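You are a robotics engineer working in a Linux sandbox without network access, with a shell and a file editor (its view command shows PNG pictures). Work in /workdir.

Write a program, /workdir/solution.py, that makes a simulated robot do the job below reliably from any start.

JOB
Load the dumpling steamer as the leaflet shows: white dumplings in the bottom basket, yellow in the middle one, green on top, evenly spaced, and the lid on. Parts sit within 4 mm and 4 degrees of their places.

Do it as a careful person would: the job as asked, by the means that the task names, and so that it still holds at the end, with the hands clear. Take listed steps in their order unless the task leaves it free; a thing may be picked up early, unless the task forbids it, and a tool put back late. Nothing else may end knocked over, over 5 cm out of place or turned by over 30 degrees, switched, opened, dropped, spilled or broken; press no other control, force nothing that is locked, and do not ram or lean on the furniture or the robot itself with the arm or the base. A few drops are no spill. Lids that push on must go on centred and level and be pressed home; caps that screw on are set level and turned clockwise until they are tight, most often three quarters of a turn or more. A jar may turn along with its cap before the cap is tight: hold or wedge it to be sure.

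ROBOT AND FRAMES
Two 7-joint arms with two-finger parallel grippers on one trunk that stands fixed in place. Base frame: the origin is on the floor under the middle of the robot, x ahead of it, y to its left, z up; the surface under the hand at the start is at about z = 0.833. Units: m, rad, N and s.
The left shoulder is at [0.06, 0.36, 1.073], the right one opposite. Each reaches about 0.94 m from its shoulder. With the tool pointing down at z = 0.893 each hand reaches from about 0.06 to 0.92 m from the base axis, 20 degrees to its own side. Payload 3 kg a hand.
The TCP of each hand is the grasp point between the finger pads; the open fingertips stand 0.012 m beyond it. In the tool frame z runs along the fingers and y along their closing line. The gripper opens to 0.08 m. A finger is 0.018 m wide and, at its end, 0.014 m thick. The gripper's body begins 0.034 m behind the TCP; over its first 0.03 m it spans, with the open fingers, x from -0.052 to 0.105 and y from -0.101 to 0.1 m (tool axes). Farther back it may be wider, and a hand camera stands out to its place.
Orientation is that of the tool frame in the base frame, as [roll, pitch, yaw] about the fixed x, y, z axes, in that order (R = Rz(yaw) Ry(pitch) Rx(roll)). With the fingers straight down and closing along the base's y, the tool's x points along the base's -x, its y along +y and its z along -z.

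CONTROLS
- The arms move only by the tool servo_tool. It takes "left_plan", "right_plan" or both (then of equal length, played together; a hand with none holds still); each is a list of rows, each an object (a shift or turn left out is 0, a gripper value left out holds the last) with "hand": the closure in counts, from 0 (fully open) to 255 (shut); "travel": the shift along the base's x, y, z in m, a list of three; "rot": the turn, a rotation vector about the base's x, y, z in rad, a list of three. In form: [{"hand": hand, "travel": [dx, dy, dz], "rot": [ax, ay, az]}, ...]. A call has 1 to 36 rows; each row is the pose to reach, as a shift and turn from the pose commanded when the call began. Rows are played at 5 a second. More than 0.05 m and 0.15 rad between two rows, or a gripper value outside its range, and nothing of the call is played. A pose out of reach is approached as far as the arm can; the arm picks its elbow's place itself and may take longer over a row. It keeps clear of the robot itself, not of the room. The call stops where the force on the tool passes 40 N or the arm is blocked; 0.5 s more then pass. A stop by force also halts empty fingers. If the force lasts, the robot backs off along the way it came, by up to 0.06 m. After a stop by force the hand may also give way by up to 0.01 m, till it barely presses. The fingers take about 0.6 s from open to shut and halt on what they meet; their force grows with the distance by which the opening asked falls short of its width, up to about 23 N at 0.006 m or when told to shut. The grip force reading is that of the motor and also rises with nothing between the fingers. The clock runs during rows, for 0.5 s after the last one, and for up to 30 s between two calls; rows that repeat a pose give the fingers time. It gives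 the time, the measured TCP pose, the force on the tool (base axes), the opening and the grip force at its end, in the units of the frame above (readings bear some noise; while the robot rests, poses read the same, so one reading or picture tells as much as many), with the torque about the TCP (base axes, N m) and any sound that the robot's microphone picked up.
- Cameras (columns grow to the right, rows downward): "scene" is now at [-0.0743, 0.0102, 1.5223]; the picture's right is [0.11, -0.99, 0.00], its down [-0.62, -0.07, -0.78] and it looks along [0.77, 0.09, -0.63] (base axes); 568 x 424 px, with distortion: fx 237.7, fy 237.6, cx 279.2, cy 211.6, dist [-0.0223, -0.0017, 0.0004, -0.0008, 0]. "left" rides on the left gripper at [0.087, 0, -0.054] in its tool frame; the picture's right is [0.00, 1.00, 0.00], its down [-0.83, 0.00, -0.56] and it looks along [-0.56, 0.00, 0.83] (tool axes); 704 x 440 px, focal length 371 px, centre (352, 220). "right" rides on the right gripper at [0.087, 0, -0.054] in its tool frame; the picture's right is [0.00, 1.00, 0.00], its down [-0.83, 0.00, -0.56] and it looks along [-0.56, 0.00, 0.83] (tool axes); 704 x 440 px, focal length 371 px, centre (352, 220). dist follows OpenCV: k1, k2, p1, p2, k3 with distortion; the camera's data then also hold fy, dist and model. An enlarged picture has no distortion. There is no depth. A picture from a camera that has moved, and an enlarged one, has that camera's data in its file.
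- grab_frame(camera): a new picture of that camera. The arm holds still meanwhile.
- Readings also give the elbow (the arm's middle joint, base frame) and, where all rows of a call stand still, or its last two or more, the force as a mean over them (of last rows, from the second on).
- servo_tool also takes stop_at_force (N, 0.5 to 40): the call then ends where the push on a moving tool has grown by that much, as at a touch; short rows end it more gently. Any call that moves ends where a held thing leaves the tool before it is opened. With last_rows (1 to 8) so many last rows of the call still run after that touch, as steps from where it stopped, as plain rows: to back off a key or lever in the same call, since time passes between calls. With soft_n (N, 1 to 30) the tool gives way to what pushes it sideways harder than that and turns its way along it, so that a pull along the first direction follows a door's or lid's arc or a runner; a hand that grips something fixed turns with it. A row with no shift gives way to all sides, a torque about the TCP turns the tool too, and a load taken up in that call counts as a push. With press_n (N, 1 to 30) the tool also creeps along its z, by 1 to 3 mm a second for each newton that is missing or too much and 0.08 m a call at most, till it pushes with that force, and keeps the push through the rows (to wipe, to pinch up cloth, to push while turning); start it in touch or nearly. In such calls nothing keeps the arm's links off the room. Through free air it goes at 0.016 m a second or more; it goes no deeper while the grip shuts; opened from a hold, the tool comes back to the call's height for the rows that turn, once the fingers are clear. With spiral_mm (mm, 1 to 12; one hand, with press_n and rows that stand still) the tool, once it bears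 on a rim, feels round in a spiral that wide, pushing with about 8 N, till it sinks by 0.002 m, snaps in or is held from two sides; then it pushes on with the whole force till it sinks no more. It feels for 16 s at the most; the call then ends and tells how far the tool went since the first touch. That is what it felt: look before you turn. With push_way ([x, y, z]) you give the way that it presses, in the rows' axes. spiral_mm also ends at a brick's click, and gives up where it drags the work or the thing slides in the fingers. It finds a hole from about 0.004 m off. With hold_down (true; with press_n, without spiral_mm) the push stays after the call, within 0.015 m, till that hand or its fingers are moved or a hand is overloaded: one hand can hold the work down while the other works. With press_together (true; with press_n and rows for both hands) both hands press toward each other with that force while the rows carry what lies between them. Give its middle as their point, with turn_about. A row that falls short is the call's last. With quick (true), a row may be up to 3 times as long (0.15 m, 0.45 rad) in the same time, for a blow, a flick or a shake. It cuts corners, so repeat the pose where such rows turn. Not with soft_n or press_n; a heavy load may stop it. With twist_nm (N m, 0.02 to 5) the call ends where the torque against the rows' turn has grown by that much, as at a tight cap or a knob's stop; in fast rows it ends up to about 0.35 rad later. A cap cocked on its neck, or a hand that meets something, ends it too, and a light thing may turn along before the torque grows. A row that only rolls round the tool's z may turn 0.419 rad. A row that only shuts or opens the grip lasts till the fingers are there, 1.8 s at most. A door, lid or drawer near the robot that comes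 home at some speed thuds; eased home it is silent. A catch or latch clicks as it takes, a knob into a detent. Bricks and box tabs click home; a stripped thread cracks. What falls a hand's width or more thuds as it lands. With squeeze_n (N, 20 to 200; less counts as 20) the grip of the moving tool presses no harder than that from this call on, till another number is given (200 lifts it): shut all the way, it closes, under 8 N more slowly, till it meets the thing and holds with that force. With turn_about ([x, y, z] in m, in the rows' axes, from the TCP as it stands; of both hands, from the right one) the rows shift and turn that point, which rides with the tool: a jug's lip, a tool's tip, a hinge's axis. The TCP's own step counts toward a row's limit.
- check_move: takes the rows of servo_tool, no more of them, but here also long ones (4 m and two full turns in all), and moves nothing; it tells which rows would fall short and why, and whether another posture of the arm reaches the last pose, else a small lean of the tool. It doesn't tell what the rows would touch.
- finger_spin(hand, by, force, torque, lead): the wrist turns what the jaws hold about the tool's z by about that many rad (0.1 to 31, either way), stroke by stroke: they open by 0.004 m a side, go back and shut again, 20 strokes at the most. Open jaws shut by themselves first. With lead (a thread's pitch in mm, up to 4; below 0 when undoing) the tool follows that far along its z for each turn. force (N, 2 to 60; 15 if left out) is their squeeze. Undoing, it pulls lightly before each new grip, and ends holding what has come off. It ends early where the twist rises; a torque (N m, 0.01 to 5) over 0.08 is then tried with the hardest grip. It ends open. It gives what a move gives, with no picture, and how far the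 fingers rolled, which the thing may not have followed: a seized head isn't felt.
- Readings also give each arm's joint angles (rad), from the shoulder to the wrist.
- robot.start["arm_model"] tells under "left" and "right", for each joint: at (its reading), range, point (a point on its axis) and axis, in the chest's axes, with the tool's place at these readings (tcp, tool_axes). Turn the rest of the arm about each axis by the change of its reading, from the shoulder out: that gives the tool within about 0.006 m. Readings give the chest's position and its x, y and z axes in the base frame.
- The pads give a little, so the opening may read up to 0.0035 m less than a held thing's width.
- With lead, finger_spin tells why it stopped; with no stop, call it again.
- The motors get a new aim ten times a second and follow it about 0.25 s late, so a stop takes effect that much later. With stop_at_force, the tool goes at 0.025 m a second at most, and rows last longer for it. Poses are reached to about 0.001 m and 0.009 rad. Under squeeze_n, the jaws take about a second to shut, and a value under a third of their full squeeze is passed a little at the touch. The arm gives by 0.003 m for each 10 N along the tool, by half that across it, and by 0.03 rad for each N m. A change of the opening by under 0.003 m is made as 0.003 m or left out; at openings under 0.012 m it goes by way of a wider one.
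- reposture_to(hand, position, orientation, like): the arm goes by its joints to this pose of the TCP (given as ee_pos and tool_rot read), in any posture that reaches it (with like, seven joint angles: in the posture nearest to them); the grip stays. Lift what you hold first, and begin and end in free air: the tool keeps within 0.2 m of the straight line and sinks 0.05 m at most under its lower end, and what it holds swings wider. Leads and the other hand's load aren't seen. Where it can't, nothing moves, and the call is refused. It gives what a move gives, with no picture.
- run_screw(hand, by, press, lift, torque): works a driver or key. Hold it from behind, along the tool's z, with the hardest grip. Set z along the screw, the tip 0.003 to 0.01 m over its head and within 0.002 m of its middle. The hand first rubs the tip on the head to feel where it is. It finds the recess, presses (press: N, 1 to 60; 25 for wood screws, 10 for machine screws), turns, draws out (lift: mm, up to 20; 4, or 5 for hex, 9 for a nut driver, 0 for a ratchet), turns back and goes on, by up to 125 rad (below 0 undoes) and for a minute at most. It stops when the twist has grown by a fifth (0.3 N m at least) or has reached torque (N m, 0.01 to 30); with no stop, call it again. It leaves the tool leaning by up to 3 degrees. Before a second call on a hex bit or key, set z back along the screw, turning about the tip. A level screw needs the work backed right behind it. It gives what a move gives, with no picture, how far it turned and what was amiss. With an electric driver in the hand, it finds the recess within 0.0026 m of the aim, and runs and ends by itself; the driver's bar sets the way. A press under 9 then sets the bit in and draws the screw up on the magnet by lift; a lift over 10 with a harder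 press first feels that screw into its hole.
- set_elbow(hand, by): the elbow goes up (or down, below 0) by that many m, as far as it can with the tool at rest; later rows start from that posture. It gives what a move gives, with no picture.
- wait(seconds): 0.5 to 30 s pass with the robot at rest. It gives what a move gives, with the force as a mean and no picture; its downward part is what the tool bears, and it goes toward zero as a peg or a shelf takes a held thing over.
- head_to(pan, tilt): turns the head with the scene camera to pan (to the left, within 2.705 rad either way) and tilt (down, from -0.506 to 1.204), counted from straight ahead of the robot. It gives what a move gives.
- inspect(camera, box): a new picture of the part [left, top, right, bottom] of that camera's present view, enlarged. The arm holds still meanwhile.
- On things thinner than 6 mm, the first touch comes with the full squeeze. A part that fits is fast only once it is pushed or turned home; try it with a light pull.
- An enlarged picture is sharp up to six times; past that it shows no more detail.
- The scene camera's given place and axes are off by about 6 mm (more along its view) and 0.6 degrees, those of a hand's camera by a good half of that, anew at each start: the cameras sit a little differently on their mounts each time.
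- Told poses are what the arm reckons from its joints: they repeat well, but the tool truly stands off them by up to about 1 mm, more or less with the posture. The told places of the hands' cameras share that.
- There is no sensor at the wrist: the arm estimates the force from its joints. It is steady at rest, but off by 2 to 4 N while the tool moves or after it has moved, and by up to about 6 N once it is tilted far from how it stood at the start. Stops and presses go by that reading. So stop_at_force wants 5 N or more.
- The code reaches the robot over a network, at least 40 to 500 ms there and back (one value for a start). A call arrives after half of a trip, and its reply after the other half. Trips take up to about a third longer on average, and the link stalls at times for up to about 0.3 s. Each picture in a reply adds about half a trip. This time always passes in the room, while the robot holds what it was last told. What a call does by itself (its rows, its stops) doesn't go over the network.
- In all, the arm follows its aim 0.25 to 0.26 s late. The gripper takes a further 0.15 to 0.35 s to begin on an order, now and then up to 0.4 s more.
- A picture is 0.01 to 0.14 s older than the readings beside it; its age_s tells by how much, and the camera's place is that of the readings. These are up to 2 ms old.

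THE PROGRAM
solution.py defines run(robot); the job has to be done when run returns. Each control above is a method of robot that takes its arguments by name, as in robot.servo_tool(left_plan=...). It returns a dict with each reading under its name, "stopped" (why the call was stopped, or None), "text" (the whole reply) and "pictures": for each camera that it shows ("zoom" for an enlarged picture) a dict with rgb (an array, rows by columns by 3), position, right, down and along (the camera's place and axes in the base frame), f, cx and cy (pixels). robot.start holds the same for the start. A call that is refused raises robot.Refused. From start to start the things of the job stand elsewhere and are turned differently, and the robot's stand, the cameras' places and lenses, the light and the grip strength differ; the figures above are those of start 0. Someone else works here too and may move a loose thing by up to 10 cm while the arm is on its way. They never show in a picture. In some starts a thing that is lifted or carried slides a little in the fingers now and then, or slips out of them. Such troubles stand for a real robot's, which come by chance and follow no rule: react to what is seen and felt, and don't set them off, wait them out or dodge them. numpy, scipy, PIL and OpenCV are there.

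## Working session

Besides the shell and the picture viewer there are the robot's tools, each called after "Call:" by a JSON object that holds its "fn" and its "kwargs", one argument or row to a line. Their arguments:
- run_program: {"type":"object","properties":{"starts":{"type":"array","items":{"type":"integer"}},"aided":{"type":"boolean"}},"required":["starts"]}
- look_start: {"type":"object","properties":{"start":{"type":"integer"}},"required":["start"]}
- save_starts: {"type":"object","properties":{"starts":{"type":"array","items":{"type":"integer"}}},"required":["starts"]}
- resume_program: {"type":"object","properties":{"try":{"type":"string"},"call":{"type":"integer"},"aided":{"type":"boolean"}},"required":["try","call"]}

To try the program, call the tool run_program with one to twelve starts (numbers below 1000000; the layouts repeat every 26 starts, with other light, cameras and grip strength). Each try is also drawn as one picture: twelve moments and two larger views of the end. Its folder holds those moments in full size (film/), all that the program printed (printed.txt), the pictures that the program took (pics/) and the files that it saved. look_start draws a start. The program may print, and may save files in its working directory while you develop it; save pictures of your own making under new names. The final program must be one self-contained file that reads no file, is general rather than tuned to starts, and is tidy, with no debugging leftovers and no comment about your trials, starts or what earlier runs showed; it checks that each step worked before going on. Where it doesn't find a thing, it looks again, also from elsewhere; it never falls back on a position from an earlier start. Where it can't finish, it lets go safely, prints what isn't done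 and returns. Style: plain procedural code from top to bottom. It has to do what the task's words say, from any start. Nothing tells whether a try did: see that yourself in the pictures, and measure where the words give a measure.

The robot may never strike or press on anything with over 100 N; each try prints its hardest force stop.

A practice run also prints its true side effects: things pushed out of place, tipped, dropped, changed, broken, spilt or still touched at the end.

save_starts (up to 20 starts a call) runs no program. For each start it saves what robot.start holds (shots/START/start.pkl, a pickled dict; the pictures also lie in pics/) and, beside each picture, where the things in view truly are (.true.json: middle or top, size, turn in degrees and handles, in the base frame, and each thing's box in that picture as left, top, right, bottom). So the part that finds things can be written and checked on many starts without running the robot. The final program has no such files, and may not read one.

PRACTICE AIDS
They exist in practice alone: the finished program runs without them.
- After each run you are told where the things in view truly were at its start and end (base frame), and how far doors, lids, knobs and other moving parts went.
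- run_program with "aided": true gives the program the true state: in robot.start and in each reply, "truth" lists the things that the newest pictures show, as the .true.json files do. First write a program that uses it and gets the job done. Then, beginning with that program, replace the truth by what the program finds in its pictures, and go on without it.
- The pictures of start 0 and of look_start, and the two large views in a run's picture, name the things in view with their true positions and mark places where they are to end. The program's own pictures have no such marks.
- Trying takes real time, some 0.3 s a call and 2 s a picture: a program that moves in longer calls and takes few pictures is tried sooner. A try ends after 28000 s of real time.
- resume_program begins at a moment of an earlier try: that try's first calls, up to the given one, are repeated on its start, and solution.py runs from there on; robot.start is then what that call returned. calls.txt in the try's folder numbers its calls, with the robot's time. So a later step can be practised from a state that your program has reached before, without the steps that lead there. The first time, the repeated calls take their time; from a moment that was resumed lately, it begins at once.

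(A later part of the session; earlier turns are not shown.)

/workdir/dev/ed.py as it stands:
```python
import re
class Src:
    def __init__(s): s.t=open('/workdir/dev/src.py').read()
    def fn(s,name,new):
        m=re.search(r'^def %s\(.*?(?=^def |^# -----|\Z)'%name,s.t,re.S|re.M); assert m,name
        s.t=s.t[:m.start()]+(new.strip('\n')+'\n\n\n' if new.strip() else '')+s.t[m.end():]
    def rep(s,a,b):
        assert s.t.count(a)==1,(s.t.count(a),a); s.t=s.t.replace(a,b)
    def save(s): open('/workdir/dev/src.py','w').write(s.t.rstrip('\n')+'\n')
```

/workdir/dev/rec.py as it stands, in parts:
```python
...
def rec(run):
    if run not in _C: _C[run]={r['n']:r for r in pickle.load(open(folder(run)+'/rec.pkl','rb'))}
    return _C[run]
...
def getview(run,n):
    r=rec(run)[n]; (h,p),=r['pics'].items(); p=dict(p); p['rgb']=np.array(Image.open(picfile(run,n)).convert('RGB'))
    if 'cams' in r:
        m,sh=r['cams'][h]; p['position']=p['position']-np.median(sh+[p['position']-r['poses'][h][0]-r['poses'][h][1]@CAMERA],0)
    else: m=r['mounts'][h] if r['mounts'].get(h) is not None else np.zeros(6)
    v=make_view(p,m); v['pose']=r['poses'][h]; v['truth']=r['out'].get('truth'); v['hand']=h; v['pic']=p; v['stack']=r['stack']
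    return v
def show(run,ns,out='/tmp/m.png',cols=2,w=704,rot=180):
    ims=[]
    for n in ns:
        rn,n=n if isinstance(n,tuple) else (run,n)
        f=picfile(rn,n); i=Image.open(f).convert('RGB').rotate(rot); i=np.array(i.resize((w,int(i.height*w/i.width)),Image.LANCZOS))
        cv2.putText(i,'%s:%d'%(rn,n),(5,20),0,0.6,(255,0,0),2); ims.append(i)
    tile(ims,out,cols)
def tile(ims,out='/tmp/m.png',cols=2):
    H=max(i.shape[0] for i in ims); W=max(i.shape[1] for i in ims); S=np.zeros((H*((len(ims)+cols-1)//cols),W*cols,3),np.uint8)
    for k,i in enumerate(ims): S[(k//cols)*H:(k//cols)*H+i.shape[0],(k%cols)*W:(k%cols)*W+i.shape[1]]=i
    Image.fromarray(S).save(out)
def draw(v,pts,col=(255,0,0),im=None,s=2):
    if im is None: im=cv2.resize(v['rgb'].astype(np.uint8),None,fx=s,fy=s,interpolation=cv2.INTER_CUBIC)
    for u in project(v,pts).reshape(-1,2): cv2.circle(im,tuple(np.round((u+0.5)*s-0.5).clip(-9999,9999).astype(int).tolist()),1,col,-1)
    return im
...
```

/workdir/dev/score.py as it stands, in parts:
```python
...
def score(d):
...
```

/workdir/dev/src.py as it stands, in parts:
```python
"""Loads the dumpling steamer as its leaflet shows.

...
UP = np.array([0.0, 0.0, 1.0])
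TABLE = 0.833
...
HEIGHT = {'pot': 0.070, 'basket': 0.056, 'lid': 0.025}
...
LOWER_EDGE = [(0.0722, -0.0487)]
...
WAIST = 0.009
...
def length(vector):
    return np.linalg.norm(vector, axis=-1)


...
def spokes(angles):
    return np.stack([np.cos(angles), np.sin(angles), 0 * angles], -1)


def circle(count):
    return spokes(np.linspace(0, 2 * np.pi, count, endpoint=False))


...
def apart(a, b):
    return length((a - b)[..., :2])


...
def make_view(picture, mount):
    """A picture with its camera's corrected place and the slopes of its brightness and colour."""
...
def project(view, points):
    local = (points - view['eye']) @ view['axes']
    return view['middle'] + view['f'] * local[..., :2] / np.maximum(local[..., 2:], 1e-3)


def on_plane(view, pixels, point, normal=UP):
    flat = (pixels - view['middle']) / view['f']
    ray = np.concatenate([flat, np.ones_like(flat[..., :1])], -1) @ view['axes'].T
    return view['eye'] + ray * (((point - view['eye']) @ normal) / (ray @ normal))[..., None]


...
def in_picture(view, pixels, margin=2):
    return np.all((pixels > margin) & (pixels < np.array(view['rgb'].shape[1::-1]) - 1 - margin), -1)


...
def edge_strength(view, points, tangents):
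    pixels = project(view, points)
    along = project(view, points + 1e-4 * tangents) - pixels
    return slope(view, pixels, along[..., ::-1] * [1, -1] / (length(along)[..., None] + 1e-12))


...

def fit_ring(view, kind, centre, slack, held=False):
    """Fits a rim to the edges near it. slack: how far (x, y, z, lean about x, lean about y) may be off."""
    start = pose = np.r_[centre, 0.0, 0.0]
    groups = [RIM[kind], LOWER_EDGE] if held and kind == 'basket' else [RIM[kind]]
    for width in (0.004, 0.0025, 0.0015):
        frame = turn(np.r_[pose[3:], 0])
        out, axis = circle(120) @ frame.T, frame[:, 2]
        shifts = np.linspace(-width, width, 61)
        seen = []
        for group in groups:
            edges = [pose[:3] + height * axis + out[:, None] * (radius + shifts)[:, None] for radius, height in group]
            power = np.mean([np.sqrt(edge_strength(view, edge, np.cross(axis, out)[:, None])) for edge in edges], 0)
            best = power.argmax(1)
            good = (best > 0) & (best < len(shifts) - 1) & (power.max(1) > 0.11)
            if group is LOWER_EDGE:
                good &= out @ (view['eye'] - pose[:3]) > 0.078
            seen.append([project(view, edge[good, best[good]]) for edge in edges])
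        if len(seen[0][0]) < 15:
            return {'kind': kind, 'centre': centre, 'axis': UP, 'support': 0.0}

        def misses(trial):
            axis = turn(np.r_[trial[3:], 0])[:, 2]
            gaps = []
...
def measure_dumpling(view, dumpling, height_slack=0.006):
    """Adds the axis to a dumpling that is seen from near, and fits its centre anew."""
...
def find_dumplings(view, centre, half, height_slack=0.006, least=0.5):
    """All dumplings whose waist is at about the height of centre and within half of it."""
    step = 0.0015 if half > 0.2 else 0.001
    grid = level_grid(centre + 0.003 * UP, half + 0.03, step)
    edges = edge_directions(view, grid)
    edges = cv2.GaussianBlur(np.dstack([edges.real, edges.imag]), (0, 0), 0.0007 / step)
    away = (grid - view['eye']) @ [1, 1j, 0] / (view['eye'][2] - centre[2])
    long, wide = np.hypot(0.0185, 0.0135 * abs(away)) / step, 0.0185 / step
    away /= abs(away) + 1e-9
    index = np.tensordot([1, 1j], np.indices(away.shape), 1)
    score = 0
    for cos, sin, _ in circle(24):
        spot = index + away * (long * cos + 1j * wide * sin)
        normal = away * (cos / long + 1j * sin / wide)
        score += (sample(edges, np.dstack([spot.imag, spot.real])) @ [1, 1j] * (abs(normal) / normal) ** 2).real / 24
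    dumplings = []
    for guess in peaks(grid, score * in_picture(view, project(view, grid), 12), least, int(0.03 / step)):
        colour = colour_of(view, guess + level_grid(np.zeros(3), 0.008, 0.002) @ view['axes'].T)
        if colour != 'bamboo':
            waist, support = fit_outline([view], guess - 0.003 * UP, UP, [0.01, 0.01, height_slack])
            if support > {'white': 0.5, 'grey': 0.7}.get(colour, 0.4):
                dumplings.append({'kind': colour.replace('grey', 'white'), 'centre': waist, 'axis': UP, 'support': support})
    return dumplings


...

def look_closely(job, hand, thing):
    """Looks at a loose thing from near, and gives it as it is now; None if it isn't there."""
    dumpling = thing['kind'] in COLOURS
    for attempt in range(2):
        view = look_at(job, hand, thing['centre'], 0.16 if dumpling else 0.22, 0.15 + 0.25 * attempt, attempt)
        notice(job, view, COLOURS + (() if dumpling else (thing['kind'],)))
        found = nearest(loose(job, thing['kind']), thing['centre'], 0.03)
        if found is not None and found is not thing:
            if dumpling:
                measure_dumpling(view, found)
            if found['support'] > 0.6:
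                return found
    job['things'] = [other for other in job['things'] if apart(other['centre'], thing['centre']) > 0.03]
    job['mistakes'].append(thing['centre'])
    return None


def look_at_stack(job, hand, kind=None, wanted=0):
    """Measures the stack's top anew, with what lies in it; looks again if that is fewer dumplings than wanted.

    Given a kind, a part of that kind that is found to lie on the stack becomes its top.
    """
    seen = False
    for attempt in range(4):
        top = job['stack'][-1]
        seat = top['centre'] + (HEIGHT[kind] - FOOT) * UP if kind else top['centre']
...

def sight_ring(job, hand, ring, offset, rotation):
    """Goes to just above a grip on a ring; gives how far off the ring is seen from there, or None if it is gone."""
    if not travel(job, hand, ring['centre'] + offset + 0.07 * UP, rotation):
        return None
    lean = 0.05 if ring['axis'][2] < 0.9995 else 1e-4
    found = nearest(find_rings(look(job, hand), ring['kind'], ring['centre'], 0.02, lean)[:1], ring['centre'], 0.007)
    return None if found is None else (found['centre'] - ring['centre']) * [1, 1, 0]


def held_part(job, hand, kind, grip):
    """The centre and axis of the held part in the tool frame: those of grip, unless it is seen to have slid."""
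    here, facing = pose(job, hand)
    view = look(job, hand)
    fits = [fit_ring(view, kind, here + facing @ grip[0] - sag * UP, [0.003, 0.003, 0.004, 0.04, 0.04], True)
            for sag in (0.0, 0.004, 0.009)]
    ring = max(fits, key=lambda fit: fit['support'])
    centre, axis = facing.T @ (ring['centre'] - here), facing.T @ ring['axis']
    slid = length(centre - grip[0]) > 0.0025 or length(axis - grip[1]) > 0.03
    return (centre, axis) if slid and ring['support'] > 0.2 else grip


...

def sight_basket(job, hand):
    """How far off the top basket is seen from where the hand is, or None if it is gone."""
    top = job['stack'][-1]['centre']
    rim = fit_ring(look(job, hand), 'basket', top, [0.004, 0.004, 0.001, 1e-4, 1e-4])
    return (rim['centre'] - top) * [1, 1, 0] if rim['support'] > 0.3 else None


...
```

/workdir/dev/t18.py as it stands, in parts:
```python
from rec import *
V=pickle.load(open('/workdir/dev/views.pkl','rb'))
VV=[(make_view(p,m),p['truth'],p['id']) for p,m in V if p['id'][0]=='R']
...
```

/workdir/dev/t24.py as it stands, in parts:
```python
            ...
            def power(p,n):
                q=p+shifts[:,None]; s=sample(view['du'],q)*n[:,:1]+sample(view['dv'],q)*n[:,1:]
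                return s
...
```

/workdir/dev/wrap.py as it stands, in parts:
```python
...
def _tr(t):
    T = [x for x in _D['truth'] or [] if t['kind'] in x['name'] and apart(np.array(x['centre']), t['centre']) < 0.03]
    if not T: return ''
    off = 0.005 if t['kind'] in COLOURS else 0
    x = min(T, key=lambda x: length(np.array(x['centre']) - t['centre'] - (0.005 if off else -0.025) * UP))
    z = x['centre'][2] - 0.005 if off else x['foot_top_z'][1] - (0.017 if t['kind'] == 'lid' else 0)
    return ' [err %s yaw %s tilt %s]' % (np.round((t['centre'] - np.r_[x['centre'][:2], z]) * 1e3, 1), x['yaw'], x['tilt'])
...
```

```bash
cd /workdir/dev && export OMP_NUM_THREADS=1 OPENBLAS_NUM_THREADS=1 && python - <<'E'
from ed import Src
s=Src()
s.rep("""DUMPLING = [(0.0152, -0.009), (0.0182, -0.005), (0.0191, 0.0), (0.0187, 0.004), (0.0173, 0.008),
            (0.0138, 0.012), (0.0056, 0.019)]""","""DUMPLING = [(0.015, -0.009), (0.0178, -0.0068), (0.0191, 0.0), (0.0186, 0.004), (0.0162, 0.0098),
            (0.01, 0.0152), (0.005, 0.019)]""")
s.save()
E
cat > t34.py <<'E'
from rec import *
import inspect
from multiprocessing import Pool
code=inspect.getsource(src.find_dumplings).replace("if support > {'white': 0.5, 'grey': 0.7}.get(colour, 0.4):","if True:").replace("'support': support}","'support': support,'colour':colour,'hough':score[np.unravel_index(length(grid-guess).argmin(),score.shape)]}")
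exec(code)
V=pickle.load(open('views.pkl','rb'))
items=[('V',k) for k in range(len(V))]
for run in ['019_%d'%s for s in (0,3,5,7,12,13)]: items+=[(run,n) for n,r in rec(run).items() if r['pics']][1:]
for run in ['017_%d'%s for s in (0,3,11,16)]: items+=[(run,n) for n,r in rec(run).items() if r['pics'] and r['stack'] and r['stack'][-1] in('survey','look_closely')]
def work(it):
    if it[0]=='V': p,m=V[it[1]]; v=make_view(p,m); truth=p['truth']
    else: v=getview(*it); truth=v['truth']
    middle=on_plane(v,v['middle'],TABLE*UP)*[1,1,0]; half=min(0.38,v['eye'][2]-TABLE)
    D=find_dumplings(v,middle+(TABLE+WAIST+0.005)*UP,half,least=0.3); T=[t for t in truth if 'dumpling' in t['name'] and 'board' not in t['name']]
    out=[]; used=set()
    for d in D:
        t=[t for t in T if length(project(v,np.array(t['centre']))-project(v,d['centre']+0.004*UP))<370*0.014/length(d['centre']-v['eye'])]
        if t and t[0]['centre'][2]>0.9: continue
        if t: used.add(id(t[0]))
        out.append(('false' if not t else 'over' if t[0]['tilt']>40 else 'up',it,d['colour'],d['hough'],d['support'],length(d['centre']-v['eye']),d['centre'],t[0]['name'] if t else ''))
    for t in T:
        c=np.array(t['centre']); px=project(v,c); mg=370*0.03/length(c-v['eye'])
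        if id(t) not in used and c[2]<0.9 and in_picture(v,px,mg) and px[1]+mg<330 and length(c-v['eye'])<0.6 and abs(c-middle)[:2].max()<half: out.append(('miss',it,t['name'],t['tilt'],0,length(c-v['eye']),c,''))
    return out
with Pool(2) as p: R=sum(p.map(work,items,4),[])
pickle.dump(R,open('t34.pkl','wb'))
E
time python t34.py; cat > t35.py <<'E'
import pickle,numpy as np
import matplotlib; matplotlib.use('Agg'); import matplotlib.pyplot as plt
R=pickle.load(open('t34.pkl','rb'))
f,ax=plt.subplots(1,4,figsize=(18,5))
for a,c in zip(ax,('white','grey','yellow','green')):
    for k,col in (('up','g'),('over','b'),('false','r')):
        x=np.array([r[3:5] for r in R if r[0]==k and r[2]==c]).reshape(-1,2); a.plot(*x.T,'.',color=col,ms=4)
    a.set_title(c); a.grid()
plt.tight_layout(); plt.savefig('/tmp/m.png',dpi=80)
print([(r[1],r[2][:3],r[3],round(r[5],2)) for r in R if r[0]=='miss'])
print([(r[1],r[2],r[7]) for r in R if r[0] in('up','over') and r[2].replace('grey','white') not in r[7]])
E
python t35.py
```

```text
real	2m35.517s
user	4m51.431s
sys	0m2.564s
Traceback (most recent call last):
  File "/workdir/dev/t35.py", line 2, in <module>
    import matplotlib; matplotlib.use('Agg'); import matplotlib.pyplot as plt
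    ^^^^^^^^^^^^^^^^^
ModuleNotFoundError: No module named 'matplotlib'
```

View /tmp/m.png

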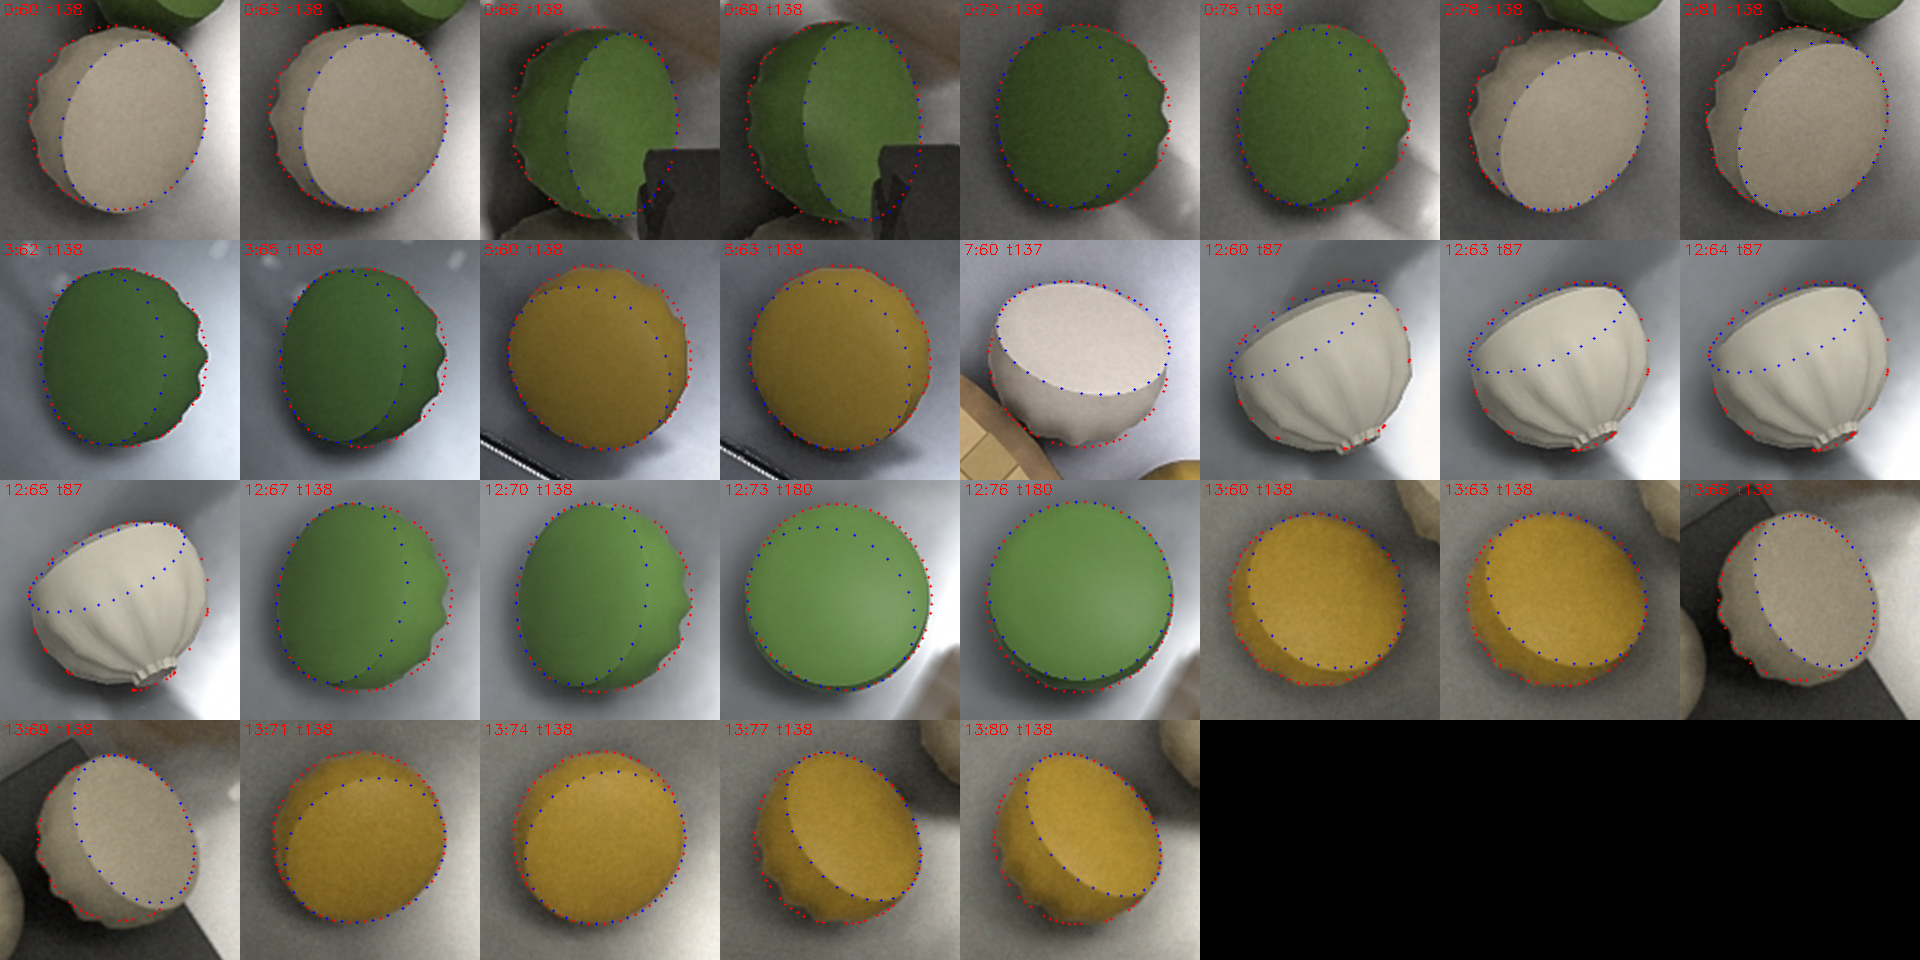

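```bash
cd /workdir/dev && cat > t35.py <<'E'
import pickle,numpy as np,cv2
from rec import tile
R=pickle.load(open('t34.pkl','rb')); ims=[]
for c in ('white','grey','yellow','green'):
    im=np.full((420,420,3),255,np.uint8)
    for g in np.arange(0,1.01,0.1):
        p=int(10+400*g); cv2.line(im,(p,0),(p,419),(220,220,220)); cv2.line(im,(0,p),(419,p),(220,220,220))
    for k,col in (('up',(0,160,0)),('false',(255,0,0)),('over',(0,0,255))):
        for r in R:
            if r[0]==k and r[2]==c: cv2.circle(im,(int(10+400*r[3]),int(410-400*r[4])),2,col,-1)
    cv2.putText(im,c+' x hough y support',(10,400),0,0.6,(0,0,0),1); ims.append(im)
tile(ims,cols=4)
print([(r[1],r[2][:3],r[3],round(r[5],2)) for r in R if r[0]=='miss'])
print([(r[1],r[2],r[7]) for r in R if r[0] in('up','over') and r[2].replace('grey','white') not in r[7]])
E
python t35.py
```

```text
[]
[(('V', 4), 'grey', 'green dumpling'), (('V', 12), 'white', 'yellow dumpling'), (('V', 97), 'grey', 'green dumpling'), (('V', 112), 'grey', 'yellow dumpling'), (('V', 126), 'grey', 'yellow dumpling'), (('019_13', 71), 'grey', 'green dumpling'), (('019_13', 74), 'grey', 'green dumpling'), (('019_13', 80), 'grey', 'green dumpling'), (('017_3', 96), 'grey', 'yellow dumpling'), (('017_3', 177), 'grey', 'yellow dumpling'), (('017_16', 72), 'grey', 'green dumpling')]
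```

View /tmp/m.png

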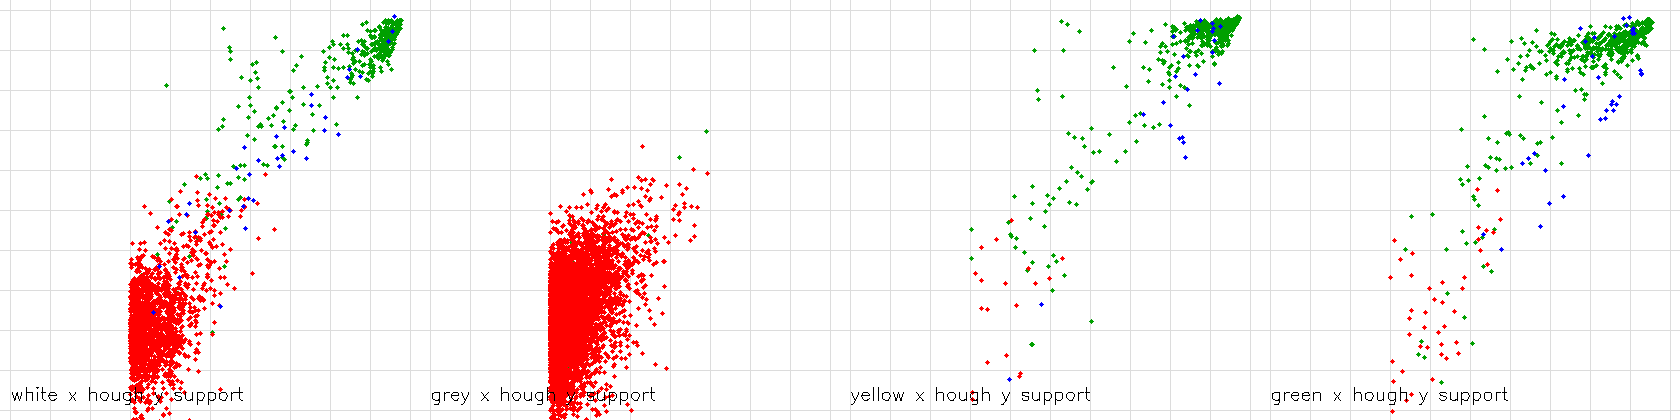

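```bash
cd /workdir/dev && export OMP_NUM_THREADS=1 OPENBLAS_NUM_THREADS=1 && cat > t36.py <<'E'
from rec import *
import inspect
from collections import defaultdict
from multiprocessing import Pool
code=inspect.getsource(src.fit_ring).replace('def fit_ring','def fit_ring2').replace("            if group is LOWER_EDGE:","""            crossing = np.mean([np.sqrt(edge_strength(view, edge[None, np.arange(120), best], out)[0]) for edge in edges], 0)
            good &= crossing < RATIO * power.max(1)
            if group is LOWER_EDGE:""")
exec(code)
def work(run):
    global RATIO
    A=defaultdict(list); rng=np.random.default_rng(0)
    for n,r in rec(run).items():
        if not r['pics'] or not r['stack']: continue
        w=r['stack'][-1]
        if w not in('sight_ring','sight_basket','held_part','look_at_stack','look_closely'): continue
        v=getview(run,n); here=v['pose'][0]
        T=[]
        for t in v['truth']:
            k=[k for k in HEIGHT if k in t['name']]
            if k: T.append((k[0],np.r_[t['centre'][:2],t['foot_top_z'][1]-(0.017 if k[0]=='lid' else 0)]))
        aim=here if w.startswith(('sight','held')) else on_plane(v,v['middle']+[0,-60],np.array([0,0,0.93]))
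        T=[t for t in T if apart(t[1],aim)<0.085]
        if not T: continue
        k,c=max(T,key=lambda t:t[1][2]); held=w=='held_part'
        slack=[0.003,0.003,0.004,0.04,0.04] if held else [0.004,0.004,0.001,1e-4,1e-4] if w=='sight_basket' else [0.02,0.02,0.005,1e-4,1e-4]
        def three(g):
            global RATIO
            out=[fit_ring(v,k,g,slack,held)]
            for RATIO in (0.7,0.58): out.append(fit_ring2(v,k,g,slack,held))
            return out
        F=three(c+0.001*rng.normal(size=3)); A[w,'there'].append([f['support'] for f in F]+[apart(f['centre'],c)*1e3 for f in F])
        if w.startswith('sight'):
          for _ in range(2):
            g=c+spokes(np.array(rng.uniform(0,6.3)))*rng.uniform(0.012,0.08); F=three(g)
            A[w,'gone'].append([f['support']*(apart(f['centre'],g)<0.007) for f in F]+[0]*3)
    return A
with Pool(2) as p: R=p.map(work,['017_0','017_11','017_16','017_3'])
for k in sorted(R[0]):
    a=np.concatenate([r[k] for r in R]); print(k,len(a),*[np.percentile(a[:,j],[0,5,50,95,100]).round(2) for j in range(3)],'err',a[:,3:].mean(0).round(2),a[:,3:].max(0).round(1))
E
time python t36.py
```

```text
('held_part', 'there') 17 [0.16 0.32 0.39 0.64 0.64] [0.   0.23 0.37 0.63 0.63] [0.   0.   0.   0.62 0.63] err [0.98 0.98 1.33] [1.4 1.4 2.3]
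('look_at_stack', 'there') 76 [0.92 0.95 1.   1.   1.  ] [0.92 0.95 1.   1.   1.  ] [0.89 0.95 0.99 1.   1.  ] err [0.71 0.71 0.71] [2.5 2.5 2.5]
('look_closely', 'there') 17 [0.99 0.99 1.   1.   1.  ] [0.99 0.99 1.   1.   1.  ] [0.98 0.99 1.   1.   1.  ] err [0.89 0.89 0.89] [1.9 1.9 1.9]
('sight_basket', 'gone') 74 [0.05 0.12 0.21 0.32 0.38] [0.   0.   0.03 0.17 0.22] [0.   0.   0.   0.11 0.14] err [0. 0. 0.] [0. 0. 0.]
('sight_basket', 'there') 37 [0.39 0.58 0.67 0.81 0.82] [0.14 0.43 0.6  0.75 0.79] [0.   0.13 0.51 0.64 0.72] err [0.56 0.53 0.54] [1.9 1.3 1.4]
('sight_ring', 'gone') 70 [0.   0.12 0.2  0.29 0.32] [0.   0.   0.07 0.14 0.18] [0.   0.   0.   0.1  0.12] err [0. 0. 0.] [0. 0. 0.]
('sight_ring', 'there') 35 [0.48 0.6  0.72 0.84 0.88] [0.42 0.54 0.64 0.73 0.8 ] [0.33 0.42 0.52 0.7  0.8 ] err [0.78 0.77 0.74] [2.  2.1 1.6]
real	0m27.441s
user	0m52.669s
sys	0m0.533s
```

```bash
cd /workdir/dev && export OMP_NUM_THREADS=1 OPENBLAS_NUM_THREADS=1 && cat > t37.py <<'E'
from rec import *
import re
out=[]
for run in ('017_0','017_11','017_16','017_3'):
    for n,r in rec(run).items():
        if r['pics'] and r['stack'] and r['stack'][-1] in ('sight_basket','held_part'):
            v=getview(run,n); held=r['stack'][-1]=='held_part'
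            t=max([t for t in v['truth'] if 'bamboo' in t['name']],key=lambda t:t['centre'][2]); k='lid' if 'lid' in t['name'] else 'basket'
            c=np.r_[t['centre'][:2],t['foot_top_z'][1]-(0.017 if k=='lid' else 0)]
            f=fit_ring(v,k,c,[0.003,0.003,0.004,0.04,0.04] if held else [0.004,0.004,0.001,1e-4,1e-4],held)
            out.append((held,f['support'],run,n,v,f,c))
ims=[]
for held in (False,True):
  for _,s,run,n,v,f,c in sorted([o for o in out if o[0]==held],key=lambda o:o[1])[:3]:
    print(run,n,round(s,2),(f['centre']-c)*1e3)
    im=draw(v,f['centre']+0.0664*circle(90),s=1); ims.append(np.ascontiguousarray(draw(v,f['centre']+0.0722*circle(90),im=im,s=1)[::-1,::-1]))
tile(ims,cols=3)
# crown scores of lying and leaning dumplings
S=pickle.load(open('t29.pkl','rb'))
for i,v,t,d in S:
    if t['tilt']>5:
        d=dict(d); measure_dumpling(v,d); print(t['tilt'],'%.0f/%.2f'%(np.degrees(np.arccos(d['axis'][2])),d['crown']),end='  ')
E
python t37.py
```

```text
017_3 137 0.57 [-0.3494  0.1864 -0.2821]
017_3 406 0.58 [-0.0213 -0.1548 -0.335 ]
017_0 222 0.6 [ 0.44   -0.3604 -0.5763]
017_3 222 0.3 [-2.4319  0.6698 -2.0792]
017_0 282 0.34 [-1.0354  0.4855  1.5561]
017_0 168 0.36 [-0.2992 -0.2031  0.4785]
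138 53/0.25  138 42/0.31  138 69/0.24  138 62/0.25  138 64/0.19  138 78/0.22  138 45/0.32  138 55/0.29  138 45/0.21  138 88/0.22  138 49/0.22  138 58/0.22  137 60/0.37  87 80/0.27  87 60/0.28  87 60/0.29  87 52/0.29  138 50/0.22  138 50/0.25  180 29/0.15  180 76/0.17  138 53/0.33  138 48/0.27  138 67/0.29  138 40/0.24  138 79/0.19  138 46/0.29  138 50/0.27  138 43/0.27  22 19/0.59  27 26/0.74  
```

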